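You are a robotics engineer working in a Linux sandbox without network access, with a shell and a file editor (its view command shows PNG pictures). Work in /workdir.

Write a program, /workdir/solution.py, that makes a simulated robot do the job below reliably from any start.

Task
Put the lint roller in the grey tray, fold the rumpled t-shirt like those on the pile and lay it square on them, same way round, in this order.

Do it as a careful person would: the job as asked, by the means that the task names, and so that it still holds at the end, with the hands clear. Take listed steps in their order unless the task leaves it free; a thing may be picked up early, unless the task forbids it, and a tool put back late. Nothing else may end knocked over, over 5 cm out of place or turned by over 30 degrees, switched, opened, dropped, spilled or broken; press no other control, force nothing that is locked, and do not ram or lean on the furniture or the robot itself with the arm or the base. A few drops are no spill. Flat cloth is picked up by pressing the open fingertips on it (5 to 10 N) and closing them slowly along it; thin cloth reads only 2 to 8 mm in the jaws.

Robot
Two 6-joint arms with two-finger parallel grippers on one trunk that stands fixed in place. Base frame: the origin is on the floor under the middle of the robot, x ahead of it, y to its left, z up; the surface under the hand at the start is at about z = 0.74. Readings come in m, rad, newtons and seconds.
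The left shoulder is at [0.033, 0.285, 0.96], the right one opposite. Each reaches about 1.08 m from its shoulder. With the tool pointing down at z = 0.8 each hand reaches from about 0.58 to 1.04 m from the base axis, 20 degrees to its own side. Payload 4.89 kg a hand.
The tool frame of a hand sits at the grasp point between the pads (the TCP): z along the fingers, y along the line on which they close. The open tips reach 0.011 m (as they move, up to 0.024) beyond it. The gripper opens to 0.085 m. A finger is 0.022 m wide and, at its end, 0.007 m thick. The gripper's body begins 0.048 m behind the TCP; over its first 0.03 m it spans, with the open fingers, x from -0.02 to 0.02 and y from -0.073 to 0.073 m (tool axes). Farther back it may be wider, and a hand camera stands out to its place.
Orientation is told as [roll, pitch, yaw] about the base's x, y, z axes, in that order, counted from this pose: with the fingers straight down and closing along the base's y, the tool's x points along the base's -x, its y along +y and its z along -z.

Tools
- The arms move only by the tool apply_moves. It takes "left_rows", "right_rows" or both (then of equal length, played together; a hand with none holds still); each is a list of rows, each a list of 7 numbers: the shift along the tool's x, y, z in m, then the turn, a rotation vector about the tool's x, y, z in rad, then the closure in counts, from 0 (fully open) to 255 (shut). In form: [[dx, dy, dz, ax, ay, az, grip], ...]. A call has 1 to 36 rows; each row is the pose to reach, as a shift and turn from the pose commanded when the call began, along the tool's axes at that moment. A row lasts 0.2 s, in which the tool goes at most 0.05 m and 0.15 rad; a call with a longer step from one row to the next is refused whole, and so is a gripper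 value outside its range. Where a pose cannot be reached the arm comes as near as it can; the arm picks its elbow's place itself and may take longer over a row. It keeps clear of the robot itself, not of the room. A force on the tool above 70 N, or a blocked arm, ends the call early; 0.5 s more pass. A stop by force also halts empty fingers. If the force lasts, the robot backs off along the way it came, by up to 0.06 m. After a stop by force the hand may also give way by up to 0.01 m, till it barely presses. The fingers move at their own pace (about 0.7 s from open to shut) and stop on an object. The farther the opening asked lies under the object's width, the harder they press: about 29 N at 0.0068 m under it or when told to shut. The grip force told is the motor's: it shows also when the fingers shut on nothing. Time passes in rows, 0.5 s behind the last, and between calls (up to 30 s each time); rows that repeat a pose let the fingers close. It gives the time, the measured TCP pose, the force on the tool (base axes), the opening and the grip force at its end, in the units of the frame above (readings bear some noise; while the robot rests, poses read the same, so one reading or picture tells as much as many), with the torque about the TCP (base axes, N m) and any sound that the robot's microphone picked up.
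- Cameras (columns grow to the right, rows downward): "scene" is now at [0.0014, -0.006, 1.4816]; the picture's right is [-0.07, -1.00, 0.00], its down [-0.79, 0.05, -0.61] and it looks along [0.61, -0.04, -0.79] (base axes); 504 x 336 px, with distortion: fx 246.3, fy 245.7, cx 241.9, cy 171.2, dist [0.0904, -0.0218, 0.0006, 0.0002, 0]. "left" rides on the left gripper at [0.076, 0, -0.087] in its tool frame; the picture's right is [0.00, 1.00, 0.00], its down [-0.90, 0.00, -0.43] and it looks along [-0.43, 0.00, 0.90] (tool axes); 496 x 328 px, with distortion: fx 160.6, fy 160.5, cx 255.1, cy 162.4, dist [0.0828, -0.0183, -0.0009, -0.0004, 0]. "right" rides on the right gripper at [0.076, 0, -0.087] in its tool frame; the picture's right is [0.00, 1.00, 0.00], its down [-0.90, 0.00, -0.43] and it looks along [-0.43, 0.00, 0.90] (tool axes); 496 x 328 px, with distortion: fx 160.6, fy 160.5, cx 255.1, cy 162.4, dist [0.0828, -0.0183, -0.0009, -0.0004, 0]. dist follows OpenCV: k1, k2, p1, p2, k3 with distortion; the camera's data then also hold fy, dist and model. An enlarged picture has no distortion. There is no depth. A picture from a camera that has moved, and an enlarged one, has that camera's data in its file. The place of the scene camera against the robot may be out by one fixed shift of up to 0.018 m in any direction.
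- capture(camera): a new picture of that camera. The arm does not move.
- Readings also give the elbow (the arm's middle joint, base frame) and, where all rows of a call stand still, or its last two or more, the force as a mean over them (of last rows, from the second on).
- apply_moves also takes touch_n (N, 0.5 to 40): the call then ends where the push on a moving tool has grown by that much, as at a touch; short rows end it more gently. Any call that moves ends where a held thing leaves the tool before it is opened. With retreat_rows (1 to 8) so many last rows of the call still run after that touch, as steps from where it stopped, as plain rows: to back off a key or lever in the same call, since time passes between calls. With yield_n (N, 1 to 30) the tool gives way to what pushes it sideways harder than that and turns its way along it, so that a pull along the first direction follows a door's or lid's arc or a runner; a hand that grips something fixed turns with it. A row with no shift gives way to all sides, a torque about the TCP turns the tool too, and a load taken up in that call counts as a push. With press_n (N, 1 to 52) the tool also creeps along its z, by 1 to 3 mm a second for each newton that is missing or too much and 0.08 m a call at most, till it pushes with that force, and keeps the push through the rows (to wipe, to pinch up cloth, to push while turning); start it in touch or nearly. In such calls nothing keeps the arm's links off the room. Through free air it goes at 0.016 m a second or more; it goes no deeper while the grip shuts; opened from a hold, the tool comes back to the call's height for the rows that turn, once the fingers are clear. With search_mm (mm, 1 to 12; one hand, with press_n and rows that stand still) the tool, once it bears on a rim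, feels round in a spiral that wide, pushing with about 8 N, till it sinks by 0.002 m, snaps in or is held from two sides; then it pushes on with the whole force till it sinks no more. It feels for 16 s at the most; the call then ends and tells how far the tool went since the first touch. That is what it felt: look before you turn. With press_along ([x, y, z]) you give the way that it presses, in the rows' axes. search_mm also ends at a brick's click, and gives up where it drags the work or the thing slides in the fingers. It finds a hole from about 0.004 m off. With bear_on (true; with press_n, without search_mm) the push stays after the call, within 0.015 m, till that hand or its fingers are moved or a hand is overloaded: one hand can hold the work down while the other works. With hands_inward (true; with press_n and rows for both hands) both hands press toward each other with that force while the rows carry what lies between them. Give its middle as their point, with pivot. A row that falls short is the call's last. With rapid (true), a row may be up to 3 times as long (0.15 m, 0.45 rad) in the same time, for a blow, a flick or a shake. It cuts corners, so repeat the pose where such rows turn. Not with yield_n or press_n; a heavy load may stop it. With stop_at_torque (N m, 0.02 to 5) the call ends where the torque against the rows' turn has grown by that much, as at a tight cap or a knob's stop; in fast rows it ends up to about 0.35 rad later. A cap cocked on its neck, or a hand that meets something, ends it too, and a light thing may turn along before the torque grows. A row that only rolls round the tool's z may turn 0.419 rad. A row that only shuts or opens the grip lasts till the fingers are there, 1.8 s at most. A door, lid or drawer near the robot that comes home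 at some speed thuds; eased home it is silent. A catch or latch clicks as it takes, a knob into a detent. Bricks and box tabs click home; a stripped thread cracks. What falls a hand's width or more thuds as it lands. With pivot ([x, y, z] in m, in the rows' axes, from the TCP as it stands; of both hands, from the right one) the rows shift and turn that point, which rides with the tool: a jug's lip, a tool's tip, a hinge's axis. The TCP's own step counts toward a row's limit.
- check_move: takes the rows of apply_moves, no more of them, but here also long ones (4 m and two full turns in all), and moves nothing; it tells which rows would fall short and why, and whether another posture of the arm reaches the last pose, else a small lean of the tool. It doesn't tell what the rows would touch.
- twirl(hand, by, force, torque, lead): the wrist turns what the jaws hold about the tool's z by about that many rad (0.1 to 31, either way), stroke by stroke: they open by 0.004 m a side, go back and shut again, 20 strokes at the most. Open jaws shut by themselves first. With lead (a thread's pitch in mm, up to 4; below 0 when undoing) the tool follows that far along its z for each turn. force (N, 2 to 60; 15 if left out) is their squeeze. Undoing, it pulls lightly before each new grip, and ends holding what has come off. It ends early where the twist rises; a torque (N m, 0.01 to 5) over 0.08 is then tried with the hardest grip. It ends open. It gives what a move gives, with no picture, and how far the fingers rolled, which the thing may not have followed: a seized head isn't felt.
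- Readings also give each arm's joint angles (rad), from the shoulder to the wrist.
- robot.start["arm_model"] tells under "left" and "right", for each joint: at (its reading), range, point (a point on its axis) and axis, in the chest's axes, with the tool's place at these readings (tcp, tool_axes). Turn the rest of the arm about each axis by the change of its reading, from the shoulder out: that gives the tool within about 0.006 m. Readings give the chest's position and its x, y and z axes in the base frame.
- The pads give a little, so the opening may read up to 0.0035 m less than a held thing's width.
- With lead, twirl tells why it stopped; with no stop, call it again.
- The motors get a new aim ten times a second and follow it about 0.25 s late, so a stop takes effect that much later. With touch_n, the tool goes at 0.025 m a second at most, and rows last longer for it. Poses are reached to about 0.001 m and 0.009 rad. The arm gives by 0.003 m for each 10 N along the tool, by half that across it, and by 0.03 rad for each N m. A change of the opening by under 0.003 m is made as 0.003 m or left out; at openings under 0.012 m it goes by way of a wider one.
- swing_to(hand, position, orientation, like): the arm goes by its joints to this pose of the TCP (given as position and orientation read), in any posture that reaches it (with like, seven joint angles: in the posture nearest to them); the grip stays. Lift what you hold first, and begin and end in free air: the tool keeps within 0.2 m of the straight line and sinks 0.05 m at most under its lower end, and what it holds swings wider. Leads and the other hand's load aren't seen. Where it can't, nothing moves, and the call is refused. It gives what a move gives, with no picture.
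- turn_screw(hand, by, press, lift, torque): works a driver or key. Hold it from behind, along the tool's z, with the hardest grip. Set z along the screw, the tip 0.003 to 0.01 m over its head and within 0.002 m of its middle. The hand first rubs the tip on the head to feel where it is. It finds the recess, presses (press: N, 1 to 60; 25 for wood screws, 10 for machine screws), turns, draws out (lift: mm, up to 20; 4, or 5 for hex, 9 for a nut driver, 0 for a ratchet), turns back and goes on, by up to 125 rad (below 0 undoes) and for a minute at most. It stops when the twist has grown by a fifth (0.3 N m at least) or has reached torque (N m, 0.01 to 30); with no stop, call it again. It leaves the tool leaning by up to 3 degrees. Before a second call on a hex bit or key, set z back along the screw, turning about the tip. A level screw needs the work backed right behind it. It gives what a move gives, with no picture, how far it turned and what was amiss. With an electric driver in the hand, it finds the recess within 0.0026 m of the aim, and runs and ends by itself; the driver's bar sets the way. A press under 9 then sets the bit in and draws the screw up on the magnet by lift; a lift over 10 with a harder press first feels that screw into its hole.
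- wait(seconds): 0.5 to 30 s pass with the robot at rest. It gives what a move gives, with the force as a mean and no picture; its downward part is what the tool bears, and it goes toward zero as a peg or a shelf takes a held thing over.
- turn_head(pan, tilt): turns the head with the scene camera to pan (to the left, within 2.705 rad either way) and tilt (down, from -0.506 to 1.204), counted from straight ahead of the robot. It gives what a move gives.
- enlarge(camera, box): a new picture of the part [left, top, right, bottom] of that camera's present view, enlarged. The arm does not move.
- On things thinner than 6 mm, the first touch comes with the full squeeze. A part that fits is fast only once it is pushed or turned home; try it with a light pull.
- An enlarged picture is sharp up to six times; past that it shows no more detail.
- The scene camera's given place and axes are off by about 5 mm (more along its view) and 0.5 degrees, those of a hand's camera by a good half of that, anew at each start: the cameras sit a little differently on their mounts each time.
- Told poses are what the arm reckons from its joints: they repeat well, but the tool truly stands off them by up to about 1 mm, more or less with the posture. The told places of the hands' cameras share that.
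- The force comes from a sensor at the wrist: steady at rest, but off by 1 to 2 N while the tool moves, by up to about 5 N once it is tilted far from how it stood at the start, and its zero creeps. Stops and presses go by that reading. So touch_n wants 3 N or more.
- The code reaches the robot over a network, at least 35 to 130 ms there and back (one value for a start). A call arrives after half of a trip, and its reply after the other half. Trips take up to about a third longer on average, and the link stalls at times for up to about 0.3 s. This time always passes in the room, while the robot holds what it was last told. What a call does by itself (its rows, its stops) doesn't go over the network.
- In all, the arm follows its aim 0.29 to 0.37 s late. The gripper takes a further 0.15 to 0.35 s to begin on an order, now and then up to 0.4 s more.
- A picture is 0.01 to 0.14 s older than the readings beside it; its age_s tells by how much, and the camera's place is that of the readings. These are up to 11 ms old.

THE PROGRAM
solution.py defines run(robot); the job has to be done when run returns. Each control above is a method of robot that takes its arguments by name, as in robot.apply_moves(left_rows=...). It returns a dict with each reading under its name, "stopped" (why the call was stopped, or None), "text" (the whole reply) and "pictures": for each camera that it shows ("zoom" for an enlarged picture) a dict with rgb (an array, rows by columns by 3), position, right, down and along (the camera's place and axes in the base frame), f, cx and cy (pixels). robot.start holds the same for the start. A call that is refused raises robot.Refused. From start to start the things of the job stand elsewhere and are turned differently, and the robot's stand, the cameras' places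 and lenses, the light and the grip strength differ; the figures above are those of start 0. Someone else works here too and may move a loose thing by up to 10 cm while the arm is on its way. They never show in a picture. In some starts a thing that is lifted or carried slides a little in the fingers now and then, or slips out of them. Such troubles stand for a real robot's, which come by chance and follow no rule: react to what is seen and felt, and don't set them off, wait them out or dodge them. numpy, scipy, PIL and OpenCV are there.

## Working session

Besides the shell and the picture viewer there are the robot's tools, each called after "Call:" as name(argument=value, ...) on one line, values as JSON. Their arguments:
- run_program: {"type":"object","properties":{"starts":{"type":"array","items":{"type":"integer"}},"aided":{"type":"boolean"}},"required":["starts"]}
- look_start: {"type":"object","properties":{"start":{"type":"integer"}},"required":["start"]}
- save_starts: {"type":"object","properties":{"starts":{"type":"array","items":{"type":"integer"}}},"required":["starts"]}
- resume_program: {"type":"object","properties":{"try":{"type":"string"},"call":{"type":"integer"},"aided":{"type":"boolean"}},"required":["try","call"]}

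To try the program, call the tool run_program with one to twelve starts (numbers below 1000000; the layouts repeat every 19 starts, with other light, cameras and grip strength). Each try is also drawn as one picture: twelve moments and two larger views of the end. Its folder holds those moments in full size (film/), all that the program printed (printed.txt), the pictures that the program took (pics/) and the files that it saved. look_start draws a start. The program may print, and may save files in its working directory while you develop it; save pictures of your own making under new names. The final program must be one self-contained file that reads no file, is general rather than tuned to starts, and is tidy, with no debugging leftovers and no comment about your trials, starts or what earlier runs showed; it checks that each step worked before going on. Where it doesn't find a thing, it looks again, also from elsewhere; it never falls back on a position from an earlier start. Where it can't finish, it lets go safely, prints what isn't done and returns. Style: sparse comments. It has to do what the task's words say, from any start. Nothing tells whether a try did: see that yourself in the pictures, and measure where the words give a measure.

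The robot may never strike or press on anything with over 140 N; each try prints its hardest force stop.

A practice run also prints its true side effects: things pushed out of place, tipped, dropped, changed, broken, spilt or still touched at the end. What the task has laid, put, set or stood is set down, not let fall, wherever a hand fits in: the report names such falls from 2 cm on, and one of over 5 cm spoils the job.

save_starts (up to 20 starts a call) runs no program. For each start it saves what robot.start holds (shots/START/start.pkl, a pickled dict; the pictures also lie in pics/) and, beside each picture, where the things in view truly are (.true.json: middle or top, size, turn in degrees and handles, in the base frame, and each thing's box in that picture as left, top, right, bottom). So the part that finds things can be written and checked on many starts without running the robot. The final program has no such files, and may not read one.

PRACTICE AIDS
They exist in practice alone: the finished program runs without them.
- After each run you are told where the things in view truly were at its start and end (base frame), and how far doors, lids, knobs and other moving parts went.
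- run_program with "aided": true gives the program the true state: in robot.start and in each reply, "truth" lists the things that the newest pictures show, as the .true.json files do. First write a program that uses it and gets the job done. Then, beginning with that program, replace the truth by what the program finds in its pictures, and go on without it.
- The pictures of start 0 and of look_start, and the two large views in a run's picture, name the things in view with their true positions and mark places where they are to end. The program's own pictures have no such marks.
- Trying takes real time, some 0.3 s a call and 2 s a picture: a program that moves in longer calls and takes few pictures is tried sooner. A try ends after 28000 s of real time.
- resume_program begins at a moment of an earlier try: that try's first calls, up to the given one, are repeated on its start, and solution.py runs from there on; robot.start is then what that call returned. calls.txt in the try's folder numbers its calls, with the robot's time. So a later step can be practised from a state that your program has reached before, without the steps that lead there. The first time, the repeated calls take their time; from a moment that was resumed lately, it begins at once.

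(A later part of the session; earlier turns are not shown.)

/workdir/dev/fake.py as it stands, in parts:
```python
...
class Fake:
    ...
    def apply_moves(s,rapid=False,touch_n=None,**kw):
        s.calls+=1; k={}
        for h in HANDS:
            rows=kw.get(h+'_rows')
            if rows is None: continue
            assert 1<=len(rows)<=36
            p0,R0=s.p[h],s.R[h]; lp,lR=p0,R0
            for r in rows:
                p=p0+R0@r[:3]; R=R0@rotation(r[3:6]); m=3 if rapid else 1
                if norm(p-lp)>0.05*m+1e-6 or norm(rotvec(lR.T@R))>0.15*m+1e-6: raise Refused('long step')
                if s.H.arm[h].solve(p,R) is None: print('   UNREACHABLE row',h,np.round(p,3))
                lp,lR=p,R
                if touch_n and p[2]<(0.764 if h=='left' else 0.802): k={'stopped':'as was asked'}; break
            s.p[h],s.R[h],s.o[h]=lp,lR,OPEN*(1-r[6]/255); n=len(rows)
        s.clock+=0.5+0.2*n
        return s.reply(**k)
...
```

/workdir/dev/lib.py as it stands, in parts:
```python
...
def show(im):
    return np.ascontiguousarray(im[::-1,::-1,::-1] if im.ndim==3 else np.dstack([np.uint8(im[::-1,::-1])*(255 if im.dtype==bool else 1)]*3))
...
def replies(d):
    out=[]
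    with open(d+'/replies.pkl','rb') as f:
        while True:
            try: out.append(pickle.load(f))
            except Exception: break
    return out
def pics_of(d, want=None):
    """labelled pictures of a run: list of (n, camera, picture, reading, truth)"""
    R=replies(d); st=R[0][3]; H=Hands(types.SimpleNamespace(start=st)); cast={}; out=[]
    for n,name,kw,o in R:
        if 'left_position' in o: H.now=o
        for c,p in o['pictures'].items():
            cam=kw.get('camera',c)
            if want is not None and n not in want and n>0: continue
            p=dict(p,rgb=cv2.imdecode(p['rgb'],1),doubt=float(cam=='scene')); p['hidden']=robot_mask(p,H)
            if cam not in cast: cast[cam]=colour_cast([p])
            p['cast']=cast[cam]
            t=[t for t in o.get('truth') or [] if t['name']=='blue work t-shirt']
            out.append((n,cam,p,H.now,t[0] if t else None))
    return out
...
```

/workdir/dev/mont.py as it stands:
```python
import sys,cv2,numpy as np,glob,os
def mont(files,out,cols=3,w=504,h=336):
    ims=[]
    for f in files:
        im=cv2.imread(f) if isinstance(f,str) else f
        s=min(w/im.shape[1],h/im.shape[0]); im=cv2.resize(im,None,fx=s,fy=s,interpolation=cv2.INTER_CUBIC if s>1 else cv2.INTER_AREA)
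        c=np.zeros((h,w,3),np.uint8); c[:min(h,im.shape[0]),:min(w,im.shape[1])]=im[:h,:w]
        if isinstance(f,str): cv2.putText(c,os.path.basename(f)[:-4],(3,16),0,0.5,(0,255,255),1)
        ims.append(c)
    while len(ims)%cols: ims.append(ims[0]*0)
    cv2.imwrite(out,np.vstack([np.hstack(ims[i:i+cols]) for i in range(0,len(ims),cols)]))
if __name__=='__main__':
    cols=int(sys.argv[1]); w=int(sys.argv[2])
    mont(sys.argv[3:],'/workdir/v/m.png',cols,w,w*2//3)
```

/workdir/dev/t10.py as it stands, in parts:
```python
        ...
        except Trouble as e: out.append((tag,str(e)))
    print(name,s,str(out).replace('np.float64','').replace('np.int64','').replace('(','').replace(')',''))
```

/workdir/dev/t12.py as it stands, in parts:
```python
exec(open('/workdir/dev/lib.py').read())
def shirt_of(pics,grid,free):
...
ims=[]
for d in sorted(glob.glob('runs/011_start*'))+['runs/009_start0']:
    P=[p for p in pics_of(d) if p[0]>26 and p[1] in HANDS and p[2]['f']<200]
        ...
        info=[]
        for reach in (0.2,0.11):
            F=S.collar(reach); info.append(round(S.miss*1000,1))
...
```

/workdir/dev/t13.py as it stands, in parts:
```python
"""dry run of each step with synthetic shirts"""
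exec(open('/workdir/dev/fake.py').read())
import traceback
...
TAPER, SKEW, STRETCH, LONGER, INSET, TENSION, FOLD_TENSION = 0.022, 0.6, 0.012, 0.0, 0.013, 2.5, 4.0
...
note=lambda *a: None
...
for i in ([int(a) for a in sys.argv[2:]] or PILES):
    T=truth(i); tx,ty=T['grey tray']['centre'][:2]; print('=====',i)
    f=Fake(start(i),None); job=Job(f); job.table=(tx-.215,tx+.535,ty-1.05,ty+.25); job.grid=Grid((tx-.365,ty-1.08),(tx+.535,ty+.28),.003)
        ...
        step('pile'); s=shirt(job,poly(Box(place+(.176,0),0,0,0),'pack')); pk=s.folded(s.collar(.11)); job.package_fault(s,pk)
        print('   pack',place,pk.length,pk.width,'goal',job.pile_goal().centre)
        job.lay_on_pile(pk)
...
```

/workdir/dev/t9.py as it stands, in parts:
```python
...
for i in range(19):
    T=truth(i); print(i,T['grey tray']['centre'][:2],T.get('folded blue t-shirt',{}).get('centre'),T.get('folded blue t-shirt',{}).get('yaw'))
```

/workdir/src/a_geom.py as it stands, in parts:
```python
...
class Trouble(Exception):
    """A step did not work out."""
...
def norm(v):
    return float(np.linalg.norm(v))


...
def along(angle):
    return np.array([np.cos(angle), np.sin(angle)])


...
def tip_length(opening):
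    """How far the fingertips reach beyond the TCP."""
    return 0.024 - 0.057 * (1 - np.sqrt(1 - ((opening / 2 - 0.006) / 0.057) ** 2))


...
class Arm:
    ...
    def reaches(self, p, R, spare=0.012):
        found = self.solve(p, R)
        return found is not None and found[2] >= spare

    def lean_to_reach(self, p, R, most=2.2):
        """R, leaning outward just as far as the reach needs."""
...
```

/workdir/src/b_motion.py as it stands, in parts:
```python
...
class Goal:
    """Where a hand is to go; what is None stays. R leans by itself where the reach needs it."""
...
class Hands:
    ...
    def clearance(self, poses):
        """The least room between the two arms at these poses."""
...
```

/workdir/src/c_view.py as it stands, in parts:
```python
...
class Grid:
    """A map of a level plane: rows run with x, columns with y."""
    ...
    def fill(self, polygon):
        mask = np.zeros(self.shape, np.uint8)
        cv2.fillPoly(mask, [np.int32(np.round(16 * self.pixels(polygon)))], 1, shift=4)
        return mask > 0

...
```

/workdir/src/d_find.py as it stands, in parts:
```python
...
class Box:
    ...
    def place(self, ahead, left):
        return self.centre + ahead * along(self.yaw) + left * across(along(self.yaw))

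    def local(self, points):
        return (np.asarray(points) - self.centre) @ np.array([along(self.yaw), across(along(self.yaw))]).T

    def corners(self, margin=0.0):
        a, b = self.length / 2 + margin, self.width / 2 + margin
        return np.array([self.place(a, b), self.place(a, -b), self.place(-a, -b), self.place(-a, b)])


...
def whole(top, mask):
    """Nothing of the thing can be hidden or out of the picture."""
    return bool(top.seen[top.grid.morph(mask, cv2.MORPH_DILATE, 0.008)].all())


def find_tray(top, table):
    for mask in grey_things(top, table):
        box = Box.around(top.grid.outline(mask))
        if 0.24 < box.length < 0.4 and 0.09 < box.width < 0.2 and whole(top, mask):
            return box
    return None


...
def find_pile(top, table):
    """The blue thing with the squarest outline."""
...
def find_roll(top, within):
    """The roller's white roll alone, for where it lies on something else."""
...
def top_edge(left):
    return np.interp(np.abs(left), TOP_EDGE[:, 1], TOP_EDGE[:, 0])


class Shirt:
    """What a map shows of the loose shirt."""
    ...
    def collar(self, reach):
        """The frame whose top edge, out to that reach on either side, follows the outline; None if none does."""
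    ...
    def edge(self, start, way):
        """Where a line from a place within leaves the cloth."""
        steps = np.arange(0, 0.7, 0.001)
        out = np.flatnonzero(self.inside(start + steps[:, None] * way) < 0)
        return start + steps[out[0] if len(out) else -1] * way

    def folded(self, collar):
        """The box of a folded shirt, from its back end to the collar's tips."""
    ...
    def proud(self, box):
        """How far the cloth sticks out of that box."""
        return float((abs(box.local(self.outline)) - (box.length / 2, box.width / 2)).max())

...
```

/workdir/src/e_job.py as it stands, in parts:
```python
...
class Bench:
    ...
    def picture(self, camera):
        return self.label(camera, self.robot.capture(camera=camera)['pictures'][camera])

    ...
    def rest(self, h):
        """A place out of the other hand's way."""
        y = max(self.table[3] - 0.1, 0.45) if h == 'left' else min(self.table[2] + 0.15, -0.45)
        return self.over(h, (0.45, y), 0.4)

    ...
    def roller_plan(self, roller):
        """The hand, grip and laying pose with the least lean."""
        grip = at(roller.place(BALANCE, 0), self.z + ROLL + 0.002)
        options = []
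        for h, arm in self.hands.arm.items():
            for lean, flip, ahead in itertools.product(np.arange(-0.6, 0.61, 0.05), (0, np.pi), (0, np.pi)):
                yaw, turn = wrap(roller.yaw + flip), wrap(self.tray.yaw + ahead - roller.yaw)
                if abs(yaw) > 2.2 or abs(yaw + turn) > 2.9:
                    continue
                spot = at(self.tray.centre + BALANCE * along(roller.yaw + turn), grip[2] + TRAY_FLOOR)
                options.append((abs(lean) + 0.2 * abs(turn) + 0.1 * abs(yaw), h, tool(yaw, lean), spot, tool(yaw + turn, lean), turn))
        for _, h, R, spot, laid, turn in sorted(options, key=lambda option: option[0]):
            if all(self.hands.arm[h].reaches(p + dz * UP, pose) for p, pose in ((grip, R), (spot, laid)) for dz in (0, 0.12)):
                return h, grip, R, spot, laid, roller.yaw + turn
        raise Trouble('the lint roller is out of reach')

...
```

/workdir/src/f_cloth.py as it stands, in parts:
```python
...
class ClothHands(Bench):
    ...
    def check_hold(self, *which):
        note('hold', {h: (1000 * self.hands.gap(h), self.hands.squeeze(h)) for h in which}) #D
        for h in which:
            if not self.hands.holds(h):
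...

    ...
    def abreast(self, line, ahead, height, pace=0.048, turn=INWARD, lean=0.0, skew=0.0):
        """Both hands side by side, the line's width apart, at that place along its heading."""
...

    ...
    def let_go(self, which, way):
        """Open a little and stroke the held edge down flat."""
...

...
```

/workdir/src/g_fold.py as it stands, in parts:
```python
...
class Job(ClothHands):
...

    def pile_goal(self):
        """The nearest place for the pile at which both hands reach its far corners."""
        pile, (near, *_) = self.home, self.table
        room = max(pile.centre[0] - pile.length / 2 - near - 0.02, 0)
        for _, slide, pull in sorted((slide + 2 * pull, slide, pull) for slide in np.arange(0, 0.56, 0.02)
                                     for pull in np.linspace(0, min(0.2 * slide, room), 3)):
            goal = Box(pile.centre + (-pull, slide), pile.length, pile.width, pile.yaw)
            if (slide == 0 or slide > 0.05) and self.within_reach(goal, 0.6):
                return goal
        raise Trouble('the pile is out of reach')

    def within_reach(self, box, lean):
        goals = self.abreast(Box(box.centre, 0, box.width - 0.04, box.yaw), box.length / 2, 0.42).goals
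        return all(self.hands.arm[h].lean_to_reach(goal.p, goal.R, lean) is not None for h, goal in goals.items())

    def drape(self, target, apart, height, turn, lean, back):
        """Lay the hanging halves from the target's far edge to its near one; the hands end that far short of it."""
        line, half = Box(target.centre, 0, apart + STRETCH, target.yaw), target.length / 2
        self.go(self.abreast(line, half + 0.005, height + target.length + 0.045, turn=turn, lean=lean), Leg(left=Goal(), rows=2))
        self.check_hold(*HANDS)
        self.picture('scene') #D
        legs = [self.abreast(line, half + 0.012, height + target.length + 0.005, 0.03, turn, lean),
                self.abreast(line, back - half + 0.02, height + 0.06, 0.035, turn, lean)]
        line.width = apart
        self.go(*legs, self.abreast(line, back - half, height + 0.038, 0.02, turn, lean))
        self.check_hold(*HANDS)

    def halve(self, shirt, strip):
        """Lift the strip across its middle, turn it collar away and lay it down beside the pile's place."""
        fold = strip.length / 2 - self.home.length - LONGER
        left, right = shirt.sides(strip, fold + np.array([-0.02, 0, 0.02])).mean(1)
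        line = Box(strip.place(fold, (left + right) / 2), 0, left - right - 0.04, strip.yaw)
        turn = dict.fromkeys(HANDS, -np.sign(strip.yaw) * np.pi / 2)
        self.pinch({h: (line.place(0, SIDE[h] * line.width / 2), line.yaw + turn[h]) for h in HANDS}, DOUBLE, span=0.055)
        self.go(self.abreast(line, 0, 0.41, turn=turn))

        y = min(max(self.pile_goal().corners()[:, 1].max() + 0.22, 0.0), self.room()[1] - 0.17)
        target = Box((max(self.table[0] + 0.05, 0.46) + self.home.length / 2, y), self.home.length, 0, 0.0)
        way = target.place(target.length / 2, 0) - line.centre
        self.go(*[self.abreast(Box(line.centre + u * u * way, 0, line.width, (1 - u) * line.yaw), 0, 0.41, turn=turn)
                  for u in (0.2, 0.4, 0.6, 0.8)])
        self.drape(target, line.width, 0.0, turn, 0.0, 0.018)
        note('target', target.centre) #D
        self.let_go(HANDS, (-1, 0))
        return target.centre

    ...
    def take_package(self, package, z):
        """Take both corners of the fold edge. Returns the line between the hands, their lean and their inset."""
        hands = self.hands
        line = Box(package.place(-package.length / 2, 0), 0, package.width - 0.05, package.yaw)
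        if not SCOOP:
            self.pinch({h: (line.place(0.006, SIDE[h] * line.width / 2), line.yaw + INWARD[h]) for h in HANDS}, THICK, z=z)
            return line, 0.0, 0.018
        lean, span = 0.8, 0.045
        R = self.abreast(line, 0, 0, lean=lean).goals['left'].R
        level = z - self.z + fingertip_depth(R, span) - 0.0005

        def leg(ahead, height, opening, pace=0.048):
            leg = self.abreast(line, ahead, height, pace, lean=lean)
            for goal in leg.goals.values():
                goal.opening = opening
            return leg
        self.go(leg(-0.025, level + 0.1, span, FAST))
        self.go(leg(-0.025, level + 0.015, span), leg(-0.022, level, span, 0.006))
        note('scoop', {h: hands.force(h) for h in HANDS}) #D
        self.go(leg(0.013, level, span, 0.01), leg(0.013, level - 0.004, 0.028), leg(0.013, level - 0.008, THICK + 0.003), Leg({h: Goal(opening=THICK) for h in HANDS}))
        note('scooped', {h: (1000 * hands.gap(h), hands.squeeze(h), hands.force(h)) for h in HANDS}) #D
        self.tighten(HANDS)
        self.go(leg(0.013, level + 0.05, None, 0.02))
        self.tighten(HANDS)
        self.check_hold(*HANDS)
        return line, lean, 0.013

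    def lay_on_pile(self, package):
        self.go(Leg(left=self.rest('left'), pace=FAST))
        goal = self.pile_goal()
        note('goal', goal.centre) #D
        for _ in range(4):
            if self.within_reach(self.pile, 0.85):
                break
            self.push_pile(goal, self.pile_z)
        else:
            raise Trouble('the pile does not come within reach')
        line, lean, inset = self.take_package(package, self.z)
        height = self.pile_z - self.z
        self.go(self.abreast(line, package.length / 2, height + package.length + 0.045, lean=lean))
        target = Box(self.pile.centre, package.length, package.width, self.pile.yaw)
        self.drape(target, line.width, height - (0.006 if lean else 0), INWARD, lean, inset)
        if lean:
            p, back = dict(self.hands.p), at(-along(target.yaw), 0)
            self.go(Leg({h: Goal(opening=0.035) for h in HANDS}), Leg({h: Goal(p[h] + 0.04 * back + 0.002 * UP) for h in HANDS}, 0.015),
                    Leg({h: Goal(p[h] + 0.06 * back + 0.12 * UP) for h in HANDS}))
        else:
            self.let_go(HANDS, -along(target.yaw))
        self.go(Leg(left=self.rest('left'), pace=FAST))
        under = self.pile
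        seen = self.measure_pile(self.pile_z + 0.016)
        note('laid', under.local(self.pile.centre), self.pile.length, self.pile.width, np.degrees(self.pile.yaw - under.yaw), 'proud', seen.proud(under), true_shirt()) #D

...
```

```bash
cd /workdir; cut -c1-250 runs/013_start6/log.txt
```

```text
1 apply6 r2 t2.0 L[0.500 0.200 1.000] F[0.3 -1.3 0.3] o85.2 R[0.499 -0.200 1.000] F[0.1 -0.3 0.5] o85.2 
# 0.000 0.250 0.000 0.113 every row is in reach
# 0.000 0.250 -0.100 0.113 every row is in reach
# 0.000 0.250 -0.200 -1.000 right hand would fall short: row 1 (row 1: the arm would meet the robot's body; short by 0.021 m and 0.0 rad; no clear posture reaches the last pose from here; it does with the tool turned by [0.017, -0.262, 0.0] rad about
# 0.000 0.250 -0.300 -1.000 right hand would fall short: row 1 (row 1: the arm would meet the robot's body; short by 0.048 m and 0.0 rad; another posture of the arm reaches the last pose)
# 0.000 0.250 -0.400 -1.000 left hand would fall short: row 1 (row 1: the arm would meet the other arm; short by 0.047 m and 0.0 rad; another posture of the arm reaches the last pose) right hand would fall short: row 1 (row 1: the arm would meet the 
# 0.000 0.290 0.000 0.113 every row is in reach
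# 0.000 0.290 -0.100 0.113 every row is in reach
# 0.000 0.290 -0.200 0.109 every row is in reach
# 0.000 0.290 -0.300 0.035 right hand would fall short: row 1 (row 1: the arm would meet the robot's body; short by 0.014 m and 0.0 rad; no clear posture reaches the last pose from here; it does with the tool turned by [0.017, -0.262, 0.0] rad about 
# 0.000 0.290 -0.400 -0.031 left hand would fall short: row 1 (row 1: the arm would meet the other arm; short by 0.022 m and 0.0 rad; another posture of the arm reaches the last pose)
# 0.000 0.330 0.000 0.113 every row is in reach
# 0.000 0.330 -0.100 0.113 every row is in reach
# 0.000 0.330 -0.200 0.110 every row is in reach
# 0.000 0.330 -0.300 0.074 every row is in reach
# 0.000 0.330 -0.400 0.010 every row is in reach
# 0.000 0.370 0.000 0.113 every row is in reach
# 0.000 0.370 -0.100 0.113 every row is in reach
# 0.000 0.370 -0.200 0.110 every row is in reach
# 0.000 0.370 -0.300 0.087 every row is in reach
# 0.000 0.370 -0.400 0.042 every row is in reach
# 0.000 0.410 0.000 0.113 every row is in reach
# 0.000 0.410 -0.100 0.113 every row is in reach
# 0.000 0.410 -0.200 0.110 every row is in reach
# 0.000 0.410 -0.300 0.092 every row is in reach
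# 0.000 0.410 -0.400 0.066 every row is in reach
# 0.800 0.250 0.000 0.113 left hand would fall short: row 1 (row 1: the arm would meet the robot's body; short by 0.006 m and 0.017 rad; no clear posture reaches the last pose from here; it does with the tool turned by [-0.017, 0.262, 0.0] rad about 
# 0.800 0.250 -0.100 -1.000 left hand would fall short: row 1 (row 1: the arm would meet the robot's body; short by 0.007 m and 0.017 rad; no clear posture reaches the last pose from here; it does with the tool turned by [-0.017, 0.262, 0.0] rad abou
# 0.800 0.250 -0.200 -1.000 left hand would fall short: row 1 (row 1: the arm would meet the robot's body; short by 0.007 m and 0.017 rad; no clear posture reaches the last pose from here; it does with the tool turned by [-0.017, 0.262, 0.0] rad abou
# 0.800 0.250 -0.300 -1.000 left hand would fall short: row 1 (row 1: the arm would meet the other arm; short by 0.048 m and 0.07 rad; no clear posture reaches the last pose from here; it does with the tool turned by [-0.14, 0.175, -0.14] rad about t
# 0.800 0.250 -0.400 -1.000 left hand would fall short: row 1 (row 1: the arm would meet the other arm; short by 0.126 m and 0.175 rad; no clear posture reaches the last pose from here; it does with the tool turned by [-0.035, 0.524, 0.0] rad about t
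# 0.800 0.290 0.000 0.113 every row is in reach
# 0.800 0.290 -0.100 -1.000 right hand would fall short: row 1 (row 1: the arm would meet the robot's body; short by 0.077 m and 0.244 rad; another posture of the arm reaches the last pose)
# 0.800 0.290 -0.200 -1.000 right hand would fall short: row 1 (row 1: the arm would meet the robot's body; short by 0.111 m and 0.297 rad; no clear posture reaches the last pose from here; it does with the tool turned by [-0.367, -0.035, -0.384] rad
# 0.800 0.290 -0.300 -1.000 left hand would fall short: row 1 (row 1: the arm would meet the other arm; short by 0.039 m and 0.07 rad; no clear posture reaches the last pose from here; it does with the tool turned by [-0.017, 0.262, 0.0] rad about th
# 0.800 0.290 -0.400 -1.000 left hand would fall short: row 1 (row 1: the arm would meet the other arm; short by 0.112 m and 0.157 rad; no clear posture reaches the last pose from here; it does with the tool turned by [-0.035, 0.524, 0.0] rad about t
# 0.800 0.330 0.000 0.113 every row is in reach
# 0.800 0.330 -0.100 -1.000 right hand would fall short: row 1 (row 1: the arm would meet the robot's body; short by 0.055 m and 0.192 rad; another posture of the arm reaches the last pose)
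# 0.800 0.330 -0.200 -1.000 right hand would fall short: row 1 (row 1: the arm would meet the robot's body; short by 0.09 m and 0.279 rad; no clear posture reaches the last pose from here; it does with the tool turned by [-0.14, 0.175, -0.14] rad abo
# 0.800 0.330 -0.300 -1.000 left hand would fall short: row 1 (row 1: the arm would meet the other arm; short by 0.027 m and 0.052 rad; another posture of the arm reaches the last pose) right hand would fall short: row 1 (row 1: the arm would meet th
# 0.800 0.330 -0.400 -1.000 left hand would fall short: row 1 (row 1: the arm would meet the other arm; short by 0.095 m and 0.14 rad; no clear posture reaches the last pose from here; it does with the tool turned by [-0.017, 0.262, 0.0] rad about th
# 0.800 0.370 0.000 0.113 every row is in reach
# 0.800 0.370 -0.100 0.113 right hand would fall short: row 1 (row 1: the arm would meet the robot's body; short by 0.018 m and 0.07 rad; no clear posture reaches the last pose from here; it does with the tool turned by [0.017, -0.262, 0.0] rad about
# 0.800 0.370 -0.200 -1.000 right hand would fall short: row 1 (row 1: the arm would meet the robot's body; short by 0.071 m and 0.244 rad; no clear posture reaches the last pose from here; it does with the tool turned by [-0.175, -0.017, -0.192] rad
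# 0.800 0.370 -0.300 -1.000 left hand would fall short: row 1 (row 1: the arm would meet the other arm; short by 0.009 m and 0.017 rad; another posture of the arm reaches the last pose) right hand would fall short: row 1 (row 1: the arm would meet th
# 0.800 0.370 -0.400 -1.000 left hand would fall short: row 1 (row 1: the arm would meet the other arm; short by 0.078 m and 0.105 rad; another posture of the arm reaches the last pose) right hand would fall short: row 1 (row 1: the arm would meet th
# 0.800 0.410 0.000 0.113 every row is in reach
# 0.800 0.410 -0.100 0.113 every row is in reach
# 0.800 0.410 -0.200 -1.000 right hand would fall short: row 1 (row 1: the arm would meet the robot's body; short by 0.05 m and 0.175 rad; another posture of the arm reaches the last pose)
# 0.800 0.410 -0.300 -1.000 right hand would fall short: row 1 (row 1: the arm would meet the robot's body; short by 0.085 m and 0.227 rad; no clear posture reaches the last pose from here; it does with the tool turned by [-0.175, -0.017, -0.192] rad
# 0.800 0.410 -0.400 -1.000 left hand would fall short: row 1 (row 1: the arm would meet the other arm; short by 0.059 m and 0.087 rad; another posture of the arm reaches the last pose) right hand would fall short: row 1 (row 1: the arm would meet th
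# end real 25.72 cpu 0.442
```

```bash
cd /workdir; python3 - <<'EOF'
import re
s=open('src/g_fold.py').read()
a=s.index('    def pile_goal(self):'); b=s.index('    def halve(self')
new='''    def pile_goal(self):
        """The nearest place for the pile at which both hands can lay the shirt on it, and the lean that this needs."""
        pile, (near, *_) = self.home, self.table
        room = max(pile.centre[0] - pile.length / 2 - near - 0.02, 0)
        slides = [0.0, *np.arange(0.06, self.room()[1] - 0.36 - pile.corners()[:, 1].max(), 0.02)]
        ways = sorted((slide + 2 * pull, slide, pull) for slide in slides for pull in np.linspace(0, min(0.2 * slide, room), 3))
        for lean, (_, slide, pull) in itertools.product((0.6, 0.9, 1.2, 1.5), ways):
            goal = Box(pile.centre + (-pull, slide), pile.length, pile.width, pile.yaw)
            if self.within_reach(goal, lean, 0.085):
                return goal, lean
        raise Trouble('the pile is out of reach')

    def within_reach(self, box, lean, clearance):
        hands, line = self.hands, Box(box.centre, 0, box.width - 0.05, box.yaw)
        far, near = self.abreast(line, box.length / 2, 0.42).goals, self.abreast(line, 0.018 - box.length / 2, 0.08).goals
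        return (all(hands.arm[h].lean_to_reach(goal.p, goal.R, lean) is not None for h, goal in far.items())
                and hands.clearance({h: (goal.p, goal.R) for h, goal in near.items()}) > clearance)

    def drape(self, target, apart, height, turn, back):
        """Lay the hanging halves from the target's far edge to its near one; the hands end that far short of it."""
        line, half = Box(target.centre, 0, apart + STRETCH, target.yaw), target.length / 2

        def leg(ahead, up, pace):
            leg = self.abreast(line, ahead, height + up, pace, turn)
            for h, goal in leg.goals.items():
                R = self.hands.arm[h].lean_to_reach(goal.p, goal.R)
                if R is not None:
                    goal.p -= tip_length(SHUT) * (R - goal.R)[:, 2]
            return leg
        self.go(leg(half + 0.005, target.length + 0.045, 0.048), Leg(left=Goal(), rows=2))
        self.check_hold(*HANDS)
        self.picture('scene') #D
        legs = [leg(half + 0.012, target.length + 0.005, 0.03), leg(back - half + 0.02, 0.06, 0.035)]
        line.width = apart
        self.go(*legs, leg(back - half, 0.038, 0.02))
        self.check_hold(*HANDS)

'''
s=s[:a]+new+s[b:]
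s=s.replace("self.pile_goal().corners()","self.pile_goal()[0].corners()")
s=s.replace("self.drape(target, line.width, 0.0, turn, 0.0, 0.018)","self.drape(target, line.width, 0.0, turn, 0.018)")
s=s.replace("""        goal = self.pile_goal()
        note('goal', goal.centre) #D
        for _ in range(4):
            if self.within_reach(self.pile, 0.85):""","""        goal, lean = self.pile_goal()
        note('goal', goal.centre, lean) #D
        for _ in range(6):
            if self.within_reach(self.pile, lean + 0.2, 0.06):""")
a=s.index("        line, lean, inset = self.take_package"); b=s.index("        self.go(Leg(left=self.rest('left'), pace=FAST))\n        under")
s=s[:a]+'''        line, inset = self.take_package(package, self.z)
        height = self.pile_z - self.z
        self.go(self.abreast(line, package.length / 2, height + package.length + 0.045))
        target = Box(self.pile.centre, package.length, package.width, self.pile.yaw)
        self.drape(target, line.width, height, INWARD, inset)
        self.let_go(HANDS, -along(target.yaw))
'''+s[b:]
s=s.replace("return line, 0.0, 0.018","return line, 0.018").replace("return line, lean, 0.013","return line, 0.018")
s=s.replace("Returns the line between the hands, their lean and their inset.","Returns the line between the hands and their inset.")
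open('src/g_fold.py','w').write(s)
f=open('dev/fake.py').read()
f=f.replace("if touch_n and p[2]<(0.764 if h=='left' else 0.802)","if touch_n==4 and p[2]<(0.764 if h=='left' else 0.802)")
open('dev/fake.py','w').write(f)
t=open('dev/t13.py').read().replace("job.pile_goal().centre","job.pile_goal()[0].centre,job.pile_goal()[1]")
open('dev/t13.py','w').write(t)
EOF
python3 dev/t13.py p 2>&1 | cut -c1-200 | grep -v -E "open:|strip|shake|turn 2|sides 2"; echo SCOOP;  python3 dev/t13.py s 2>&1 | cut -c1-200 | grep -v -E "open:|strip|shake|turn 2|sides 2|pack|halve 2"
```

```text
===== 0
   halve 21.9
   pack [0.6365     0.05316838] 0.3529113504350102 0.2759999982135641 goal [ 0.617 -0.317] 0.6
   pile 33.3
   home 10.8
   pile [0. 0.]
clock 171.39999999999995 98
===== 1
   CLEAR halve -0.006 [ 0.87 -0.1   0.96] [ 0.64 -0.1   0.96]
   halve 22.3
   pack [0.7965     0.07816838] 0.35291135043433314 0.2759999982135643 goal [ 0.772 -0.292] 1.2
   pile 35.7
   home 12.6
   pile [0. 0.]
clock 177.59999999999994 98
===== 2
   halve 21.3
   pack [0.6465     0.20216838] 0.3529113504354312 0.27599999821356413 goal [ 0.672 -0.168] 0.6
   pile 23.8
   home 0.0
   pile [0. 0.]
clock 150.1 87
===== 3
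   halve 21.9
   pack [0.6365     0.08916838] 0.35412219460920413 0.27599998599257713 goal [ 0.652 -0.281] 0.6
   pile 32.7
   home 10.2
   pile [0. 0.]
clock 170.19999999999996 98
===== 6
   halve 22.1
   pack [0.6365     0.14216838] 0.35426535441498097 0.27299999713200956 goal [ 0.456 -0.228] 0.6
Traceback (most recent call last):
  File "/workdir/src/b_motion.py", line 114, in go
    rows, wanted = self.plan(legs)
                   ~~~~~~~~~^^^^^^
  File "/workdir/src/b_motion.py", line 99, in plan
    to = self.posture({h: (poses[h][0] + shift[h] / pieces, wanted[h]) for h in active}, poses)
  File "/workdir/src/b_motion.py", line 72, in posture
    raise Trouble(f'the {h} hand cannot reach {np.round(p, 2)}')
Trouble: the right hand cannot reach [ 0.26 -0.36  0.82]
clock 155.1 89
===== 9
   halve 22.1
   pack [0.6365     0.28516838] 0.35412219460882316 0.27599998599257713 goal [ 0.645 -0.085] 0.6
   pile 23.8
   home 0.0
   pile [0. 0.]
clock 150.7 87
===== 14
   halve 22.1
   pack [0.6965     0.14516838] 0.3529113504321477 0.2759999982135642 goal [ 0.699 -0.225] 0.6
   pile 34.7
   home 12.2
   pile [0. 0.]
clock 175.39999999999998 98
===== 15
   halve 22.1
   pack [0.6965     0.23416838] 0.35291135043532285 0.2759999982135642 goal [ 0.751 -0.136] 0.6
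   pile 33.1
   home 10.6
   pile [0. 0.]
clock 172.79999999999998 98
SCOOP
===== 0
   pile 33.0
   home 10.8
   pile [0. 0.]
clock 171.09999999999997 97
===== 1
   CLEAR halve -0.006 [ 0.87 -0.1   0.96] [ 0.64 -0.1   0.96]
   pile 35.4
   home 12.6
   pile [0. 0.]
clock 177.29999999999995 97
===== 2
Traceback (most recent call last):
  File "/workdir/src/b_motion.py", line 114, in go
    rows, wanted = self.plan(legs)
                   ~~~~~~~~~^^^^^^
  File "/workdir/src/b_motion.py", line 99, in plan
    to = self.posture({h: (poses[h][0] + shift[h] / pieces, wanted[h]) for h in active}, poses)
  File "/workdir/src/b_motion.py", line 72, in posture
    raise Trouble(f'the {h} hand cannot reach {np.round(p, 2)}')
Trouble: the left hand cannot reach [0.45 0.32 0.88]
clock 128.00000000000003 76
===== 3
   pile 32.4
   home 10.2
   pile [0. 0.]
clock 169.89999999999998 97
===== 6
Traceback (most recent call last):
  File "/workdir/src/b_motion.py", line 114, in go
    rows, wanted = self.plan(legs)
                   ~~~~~~~~~^^^^^^
  File "/workdir/src/b_motion.py", line 99, in plan
    to = self.posture({h: (poses[h][0] + shift[h] / pieces, wanted[h]) for h in active}, poses)
  File "/workdir/src/b_motion.py", line 72, in posture
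    raise Trouble(f'the {h} hand cannot reach {np.round(p, 2)}')
Trouble: the right hand cannot reach [ 0.26 -0.36  0.82]
clock 154.8 88
===== 9
Traceback (most recent call last):
  File "/workdir/src/b_motion.py", line 114, in go
    rows, wanted = self.plan(legs)
                   ~~~~~~~~~^^^^^^
  File "/workdir/src/b_motion.py", line 99, in plan
    to = self.posture({h: (poses[h][0] + shift[h] / pieces, wanted[h]) for h in active}, poses)
  File "/workdir/src/b_motion.py", line 72, in posture
    raise Trouble(f'the {h} hand cannot reach {np.round(p, 2)}')
Trouble: the left hand cannot reach [0.44 0.4  0.88]
clock 128.60000000000002 76
===== 14
   pile 34.4
   home 12.2
   pile [0. 0.]
clock 175.1 97
===== 15
   pile 32.8
   home 10.6
   pile [0. 0.]
clock 172.5 97
```

```bash
cd /workdir; python3 - <<'EOF'
s=open('src/g_fold.py').read()
s=s.replace("""        ways = sorted((slide + 2 * pull, slide, pull) for slide in slides for pull in np.linspace(0, min(0.2 * slide, room), 3))
""","""        ways = sorted((slide + 2 * abs(pull), slide, pull) for slide in slides
                      for pull in np.minimum(np.linspace(-0.2, 0.2, 5) * slide, room))
""")
s=s.replace("self.abreast(line, 0.018 - box.length / 2, 0.08).goals","self.abreast(line, -0.035 - box.length / 2, 0.08).goals")
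s=s.replace("max(self.table[0] + 0.05, 0.46) + self.home.length / 2","max(self.table[0] + 0.05, 0.49) + self.home.length / 2")
s=s.replace("""        lean, span = 0.8, 0.045
""","""        lean, span = 0.8, 0.045
        while not all(hands.arm[h].reaches(goal.p, goal.R) for h, goal in self.abreast(line, -0.06, 0.04, lean=lean).goals.items()):
            lean -= 0.05
        note('lean', lean) #D
""")
open('src/g_fold.py','w').write(s)
EOF
python3 dev/t13.py p 2>&1 | cut -c1-200 | grep -v -E "open:|strip|shake|turn 2|sides 2"; echo SCOOP;  python3 dev/t13.py s 2>&1 | cut -c1-200 | grep -v -E "open:|strip|shake|turn 2|sides 2|pack|halve 2"
cat > dev/t14.py <<'EOF'
"""see_tray / measure_pile offline on saved pictures"""
exec(open('/workdir/dev/lib.py').read())
ims=[]
for d in sorted(glob.glob('runs/011_start*'))+sorted(glob.glob('runs/012_start*')):
    R=replies(d); T={}
    for n,name,kw,o in R:
        for t in o.get('truth') or []:
            if 'centre' in t: T.setdefault(t['name'],[]).append((n,t))
    if 'grey tray' not in T: continue
    tc=np.array(T['grey tray'][0][1]['centre'][:2])
    for n,cam,p,now,_ in pics_of(d,range(1,32)):
        if n==0: continue
        if cam=='left' and p['f']<200 and norm(p['position'][:2]-tc)<0.25 and p['position'][2]<1.22:
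            g=Grid(tc-.3,tc+.3,.003); top=Map(g,[p],0.768); tb=g.fill(Box(tc+(0,-.03),.42,.54,0).corners())
            tray=find_tray(top,tb); roll=find_roll(top,g.fill((tray or Box(tc,.3,.12,0)).corners(.08)))
            r=[t for m,t in T.get('lint roller',[]) if m<=n]
            print(d,n,tray and np.round([*tray.centre,tray.length,tray.width],3),roll and np.round([*roll.centre,roll.length,roll.width,np.degrees(roll.yaw)],3),r and (r[-1]['centre'],r[-1]['yaw']))
        if cam=='zoom' or p['f']>300:
            pc=np.array([t for m,t in T['folded blue t-shirt'] if t['centre'][2]>.76][0]['centre'][:2]) if 'folded blue t-shirt' in T else None
            if pc is None: continue
            g=Grid(pc-.33,pc+.33,.002); top=Map(g,[p],.775); m=find_pile(top,g.fill(Box(pc,.53,.46,0).corners()))
            if m is None: continue
            S=Shirt(top,m); c=S.collar(.11); b=S.folded(c)
            print('   pile',d,n,b and np.round([*(b.centre-pc),b.length,b.width,np.degrees(b.yaw),S.proud(b),*b.local(c.centre)],3),round(S.miss*1e3,1),whole(top,m))
EOF
python3 dev/t14.py
```

```text
===== 0
   halve 22.1
   pack [0.6665     0.07316838] 0.35299526629954064 0.2729999777814505 goal [ 0.617 -0.297] 0.6
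   pile 33.5
   home 11.0
   pile [0. 0.]
clock 172.0 98
===== 1
   CLEAR halve -0.006 [ 0.87 -0.1   0.96] [ 0.64 -0.1   0.96]
   halve 22.3
   pack [0.7965     0.07816838] 0.35291135043433314 0.2759999982135643 goal [ 0.772 -0.292] 1.2
   pile 35.7
   home 12.6
   pile [0. 0.]
clock 177.59999999999994 98
===== 2
   halve 21.5
   pack [0.6665     0.20216838] 0.35497091957609106 0.27599999197006886 goal [ 0.672 -0.168] 0.6
   pile 23.8
   home 0.0
   pile [0. 0.]
clock 150.3 87
===== 3
   halve 22.1
   pack [0.6665     0.08916838] 0.35412219460954364 0.27599998599257713 goal [ 0.652 -0.281] 0.6
   pile 32.7
   home 10.2
   pile [0. 0.]
clock 170.39999999999998 98
===== 6
   halve 22.1
   pack [0.6665     0.22216838] 0.35412219460932837 0.27599998599257725 goal [ 0.456 -0.148] 0.6
   pile 35.3
   home 12.6
   pile [0. 0.]
clock 174.99999999999997 98
===== 9
   halve 22.1
   pack [0.6665     0.28516838] 0.3541221946081903 0.27599998599257713 goal [ 0.645 -0.085] 0.6
   pile 23.8
   home 0.0
   pile [0. 0.]
clock 150.7 87
===== 14
   halve 22.1
   pack [0.6965     0.14516838] 0.3529113504321477 0.2759999982135642 goal [ 0.699 -0.225] 0.6
   pile 34.7
   home 12.2
   pile [0. 0.]
clock 175.39999999999998 98
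===== 15
   halve 22.1
   pack [0.6965     0.23416838] 0.35291135043532285 0.2759999982135642 goal [ 0.751 -0.136] 0.6
   pile 33.1
   home 10.6
   pile [0. 0.]
clock 172.79999999999998 98
SCOOP
===== 0
   pile 33.2
   home 11.0
   pile [0. 0.]
clock 171.70000000000002 97
===== 1
   CLEAR halve -0.006 [ 0.87 -0.1   0.96] [ 0.64 -0.1   0.96]
   pile 35.4
   home 12.6
   pile [0. 0.]
clock 177.29999999999995 97
===== 2
   pile 23.5
   home 0.0
   pile [0. 0.]
clock 150.00000000000003 86
===== 3
   pile 32.4
   home 10.2
   pile [0. 0.]
clock 170.1 97
===== 6
   pile 35.0
   home 12.6
   pile [0. 0.]
clock 174.7 97
===== 9
   pile 23.5
   home 0.0
   pile [0. 0.]
clock 150.4 86
===== 14
   pile 34.4
   home 12.2
   pile [0. 0.]
clock 175.1 97
===== 15
   pile 32.8
   home 10.6
   pile [0. 0.]
clock 172.5 97
   pile runs/011_start0 10 [-3.000e-03 -4.000e-03  3.510e-01  2.730e-01 -1.957e+00  3.000e-03
  1.750e-01  1.000e-03] 4.1 True
runs/011_start0 11 [0.536 0.192 0.297 0.135] None ([0.689, -0.331, 0.766], -161.0)
runs/011_start0 23 [0.557 0.186 0.339 0.149] [ 0.554  0.188  0.108  0.049 -7.765] ([0.605, 0.181, 0.776], 172.0)
   pile runs/011_start1 16 [ 1.900e-02  1.000e-03  3.090e-01  2.730e-01 -2.066e+00  5.000e-03
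  1.540e-01 -2.000e-03] 4.0 False
runs/011_start1 17 [0.78  0.127 0.303 0.159] None ([0.811, -0.42, 0.766], 7.0)
   pile runs/011_start12 10 [-0.003 -0.003  0.349  0.271  1.808  0.004  0.174  0.004] 4.3 True
runs/011_start12 11 [0.586 0.243 0.297 0.129] None ([0.744, -0.318, 0.766], -8.0)
runs/011_start12 23 [0.586 0.244 0.297 0.126] [0.646 0.239 0.105 0.045 0.   ] ([0.579, 0.243, 0.77], 0.0)
   pile runs/011_start14 10 [-0.    -0.002  0.35   0.272  1.899  0.003  0.175  0.   ] 4.3 True
runs/011_start14 11 [0.692 0.245 0.297 0.129] None ([0.844, -0.266, 0.766], -15.0)
runs/011_start15 11 [0.688 0.446 0.3   0.129] None ([0.696, -0.122, 0.766], 18.0)
runs/011_start15 23 [0.688 0.446 0.3   0.129] [0.74  0.444 0.111 0.048 0.   ] ([0.671, 0.443, 0.77], 0.0)
   pile runs/011_start17 10 [-5.000e-03 -3.000e-03  3.550e-01  2.760e-01 -1.314e+00  3.000e-03
  1.780e-01  1.000e-03] 3.9 True
runs/011_start17 11 [0.585 0.248 0.306 0.129] None ([0.594, -0.272, 0.766], -169.0)
runs/011_start17 23 [0.585 0.248 0.306 0.129] [0.522 0.248 0.108 0.045 0.   ] ([0.581, 0.248, 0.77], 180.0)
   pile runs/011_start2 10 [3.000e-03 1.000e-03 3.490e-01 2.740e-01 1.382e+00 4.000e-03 1.740e-01
 2.000e-03] 4.0 False
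runs/011_start2 11 [0.635 0.694 0.301 0.131] None ([0.65, 0.101, 0.766], -21.0)
runs/011_start2 23 [0.635 0.693 0.301 0.131] [0.689 0.691 0.108 0.048 0.   ] ([0.624, 0.693, 0.77], 0.0)
runs/011_start3 11 [0.581 0.347 0.303 0.126] None ([0.685, -0.221, 0.766], 8.0)
   pile runs/011_start5 10 [ 0.001  0.006  0.352  0.273 -0.335  0.003  0.176  0.002] 4.1 True
runs/011_start5 11 [0.638 0.186 0.302 0.149] None ([0.789, -0.33, 0.766], -22.0)
runs/011_start5 23 [0.64  0.192 0.298 0.134] None ([0.708, -0.352, 0.766], 22.0)
   pile runs/011_start6 10 [-7.000e-03 -2.000e-03  3.520e-01  2.730e-01  6.268e+00  4.000e-03
  1.760e-01  2.000e-03] 4.2 True
runs/011_start6 11 [0.44  0.297 0.297 0.126] None ([0.5, -0.269, 0.766], 17.0)
runs/011_start6 23 [0.439 0.295 0.297 0.123] [0.501 0.294 0.108 0.048 0.   ] ([0.43, 0.296, 0.77], 0.0)
   pile runs/011_start8 10 [-5.000e-03 -3.000e-03  3.570e-01  2.780e-01 -4.023e+00  3.000e-03
  1.790e-01  0.000e+00] 3.7 True
runs/011_start8 11 [0.488 0.244 0.3   0.132] None ([0.515, -0.277, 0.766], 6.0)
runs/011_start8 23 [0.488 0.241 0.3   0.132] [0.548 0.238 0.108 0.048 0.   ] ([0.478, 0.241, 0.77], 0.0)
   pile runs/011_start9 10 [-2.000e-03  1.000e-03  3.530e-01  2.740e-01  1.625e+00  4.000e-03
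  1.760e-01  1.000e-03] 4.0 True
runs/011_start9 11 [0.588 0.745 0.3   0.129] None ([0.542, 0.239, 0.766], -5.0)
runs/011_start9 26 [0.591 0.744 0.3   0.126] [0.652 0.741 0.105 0.048 0.   ] ([0.581, 0.744, 0.77], 0.0)
   pile runs/012_start12 10 [-3.000e-03 -3.000e-03  3.490e-01  2.710e-01  1.836e+00  4.000e-03
  1.750e-01  1.000e-03] 4.3 True
runs/012_start12 11 [0.586 0.243 0.297 0.129] None ([0.744, -0.318, 0.766], -8.0)
   pile runs/012_start14 10 [-0.    -0.002  0.35   0.272  1.908  0.003  0.175 -0.   ] 4.4 True
runs/012_start14 11 [0.692 0.244 0.297 0.132] None ([0.844, -0.266, 0.766], -15.0)
runs/012_start3 11 [0.58  0.347 0.303 0.126] None ([0.685, -0.221, 0.766], 8.0)
runs/012_start7 11 [0.585 0.344 0.3   0.132] None ([0.594, -0.213, 0.766], -22.0)
```

```bash
cd /workdir; cat > dev/t15.py <<'EOF'
exec(open('/workdir/dev/lib.py').read())
ims=[]; prof=[]
for d in ['runs/011_start%d'%i for i in (0,12,14,17,5,6,8,9)]:
    R=replies(d); T=[t for n,name,kw,o in R for t in o.get('truth') or [] if t['name'].startswith('folded') and 'centre' in t and t['centre'][2]>.76][0]
    n,cam,p,now,_=[q for q in pics_of(d,[10]) if q[0]==10][0]
    pc=np.array(T['centre'][:2]); g=Grid(pc-.22,pc+.22,.001); top=Map(g,[p],.775); m=find_pile(top,g.fill(Box(pc,.53,.46,0).corners()))
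    S=Shirt(top,m); c=S.collar(.11); b=S.folded(c)
    us=np.arange(-.13,.131,.01); prof.append([b.local(S.edge(b.place(0,u),along(b.yaw)))[0]-b.length/2 for u in us]); ims.append(show(top.rgb))
print(np.round(us,2)); print(np.round(1000*np.mean(prof,0),1)); print(np.round(1000*np.std(prof,0),1)); print(np.round(1000*top_edge(us),1))
mont(ims,'v/m.png',4,441,441)
EOF
python3 dev/t15.py
```

```text
[-0.13 -0.12 -0.11 -0.1  -0.09 -0.08 -0.07 -0.06 -0.05 -0.04 -0.03 -0.02
 -0.01 -0.    0.01  0.02  0.03  0.04  0.05  0.06  0.07  0.08  0.09  0.1
  0.11  0.12  0.13]
[-27.  -24.2 -21.9 -18.7 -15.1  -8.6  -0.5  -4.6  -8.6 -11.2 -12.7 -14.5
 -15.1 -15.7 -15.2 -14.6 -14.  -12.4 -10.5  -7.   -3.2  -9.2 -18.5 -22.4
 -24.1 -25.9 -29.5]
[0.7 0.5 0.3 0.4 0.3 0.7 0.4 0.3 0.3 0.4 0.3 0.4 0.4 0.3 0.5 0.4 0.4 0.3
 0.3 0.5 0.3 0.7 0.4 0.5 0.6 0.4 0.6]
[-28.5 -23.3 -18.1 -13.   -7.8  -2.6  -2.1  -6.4 -10.7 -15.  -16.2 -17.5
 -18.7 -20.  -18.8 -17.5 -16.3 -15.  -10.7  -6.4  -2.1  -2.6  -7.8 -13.
 -18.1 -23.3 -28.5]
```

View /workdir/v/m.png

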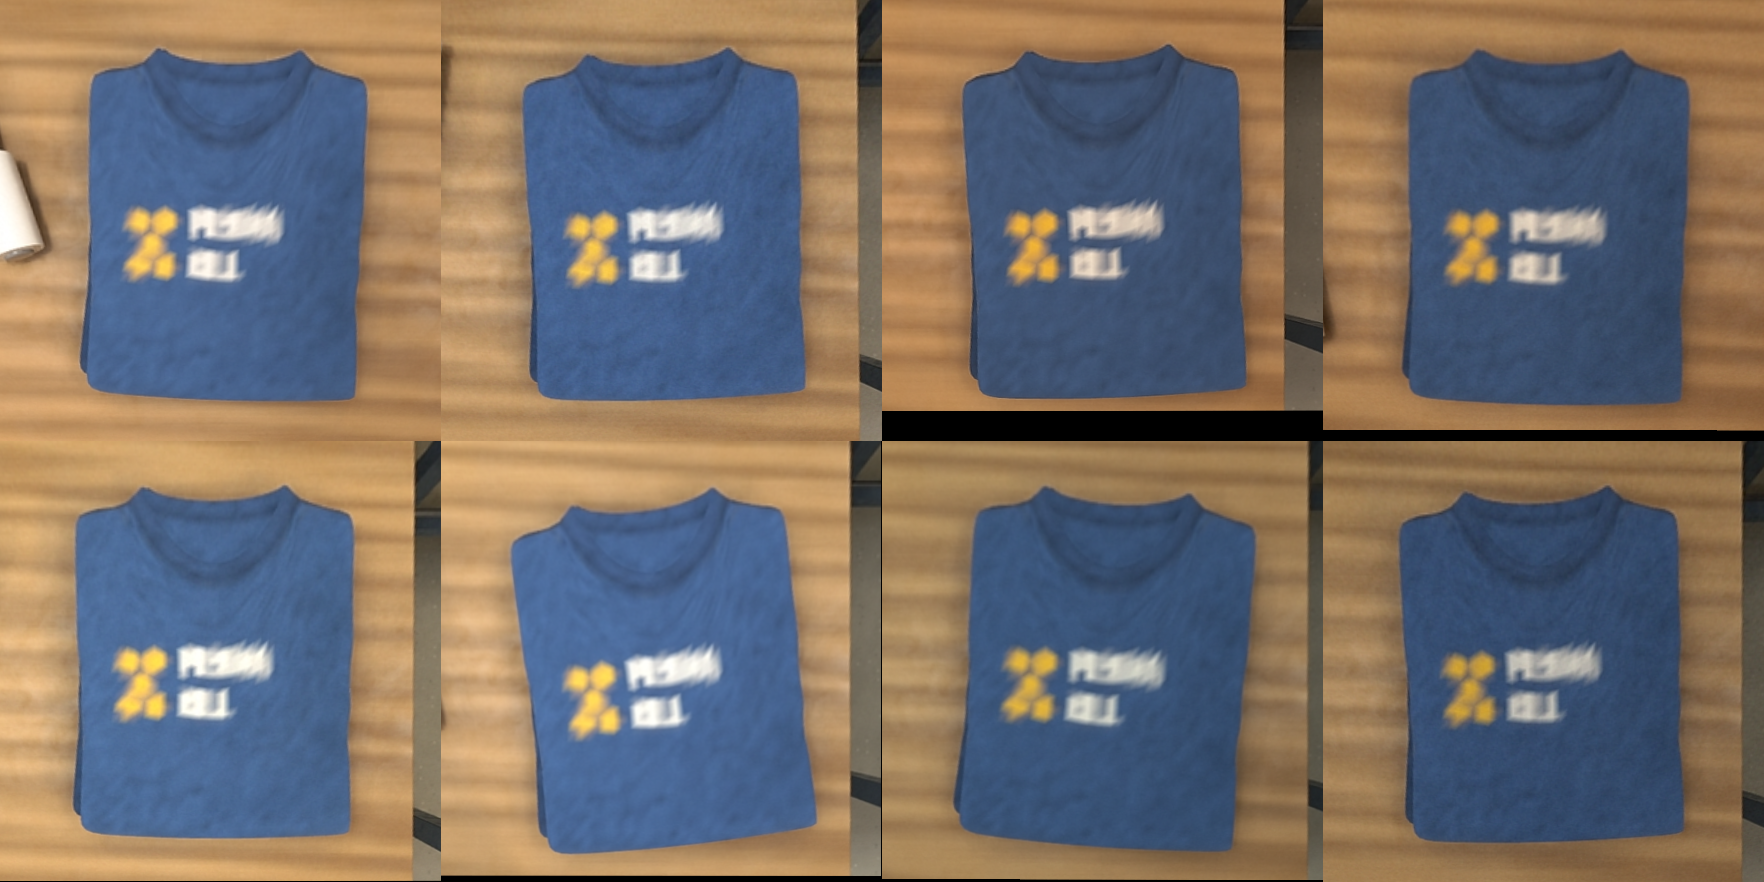

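```bash
cd /workdir; sed -i 's/for reach in (0.2,0.11)/for reach in (0.14,0.11)/' dev/t12.py; python3 dev/t12.py > /tmp/a.txt; sed -i 's/^TOP_EDGE = .*/TOP_EDGE = np.array([(-0.017, 0.0), (-0.013, 0.04), (0.0, 0.072), (-0.015, 0.095), (-0.029, 0.13), (-0.07, 0.21), (-0.16, 0.36)])/' src/d_find.py;  python3 dev/t12.py > /tmp/b.txt; paste <(sed 's/np.float64//g' /tmp/a.txt | cut -c6-75) <(sed 's/np.float64//g' /tmp/b.txt| cut -d' ' -f3- | cut -c1-60); python3 dev/t14.py | grep -A1 pile | grep -o -E "\] [0-9.]+ (True|False)" | tr '\n' ' '
```

```text
011_start0 29 [(14.1), (6.4)] False 0.07	[(14.4), (5.5)] False 0.07
011_start1 32 [(5.0), 103, 0.17, (3.2), 101, 0.16] True 0.07	[(5.8), (4.5), 102, 0.16] True 0.07
011_start1 38 [(14.1), (5.8)] False 0.08	[(13.7), (4.7), 31, 0.1] False 0.07
011_start12 29 [(14.2), (6.3)] False 0.1	[(13.8), (5.0)] False 0.07
011_start15 29 [(14.3), (6.8)] False 0.13	[(14.8), (5.5)] False 0.06
011_start15 71 [(1.3), -138, 0.62, (1.5), -138, 0.62] False 0.16	[(1.5), -139, 0.61, (1.5), -138, 0.62] False 0.07
011_start15 90 [(1.5), -98, 0.89, (1.6), -98, 0.89] True 0.08	[(1.2), -98, 0.89, (1.2), -98, 0.89] True 0.08
011_start17 29 [(14.7), (7.0)] False 0.08	[(15.0), (5.9)] False 0.07
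011_start2 29 [(15.2), (6.7)] False 0.16	[(14.7), (5.6)] False 0.07
011_start5 29 [(16.0), (7.4)] False 0.24	[(15.6), (6.3)] False 0.07
011_start6 29 [(14.6), (7.3)] False 0.07	[(14.5), (6.2)] False 0.08
011_start6 73 [(3.4), -141, 0.62, (3.6), -140, 0.62] False 0.13	[(1.8), -141, 0.62, (1.6), -140, 0.62] False 0.08
011_start6 91 [(2.1), -93, 0.79, (1.6), -94, 0.79] True 0.15	[(2.4), -94, 0.79, (1.6), -94, 0.79] True 0.09
011_start8 29 [(12.7), (6.3)] False 0.07	[(11.9), (5.1)] False 0.05
011_start8 75 [(3.3), -139, 0.62, (3.6), -138, 0.63] False 0.09	[(1.6), -139, 0.62, (1.7), -139, 0.62] False 0.09
011_start8 94 [(2.6), -97, 0.89, (1.2), -96, 0.88] True 0.16	[(3.7), -97, 0.89, (2.7), -97, 0.88] True 0.08
011_start9 32 [(15.7), (8.4)] False 0.14	[(15.0), (6.6)] False 0.07
011_start9 75 [(1.4), -134, 0.63, (1.5), -134, 0.63] False 0.16	[(1.4), -134, 0.63, (1.5), -134, 0.63] False 0.08
009_start0 46 [(6.2), (4.3), 136, 0.2] False 0.17	[(5.2), (5.4)] False 0.16
009_start0 65 [(2.0), -99, 0.92, (2.0), -99, 0.92] False 0.14	[(1.7), -99, 0.92, (1.1), -99, 0.92] False 0.1
009_start0 81 [(4.9), -82, 0.49, (3.9), -82, 0.49] False 0.17	[(6.8), (4.4), 86, 0.48] False 0.1
] 1.7 True ] 1.7 False ] 1.9 True ] 1.9 True ] 1.6 True ] 1.7 False ] 1.8 True ] 1.8 True ] 1.5 True ] 1.7 True ] 1.9 True ] 2.0 True 
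```

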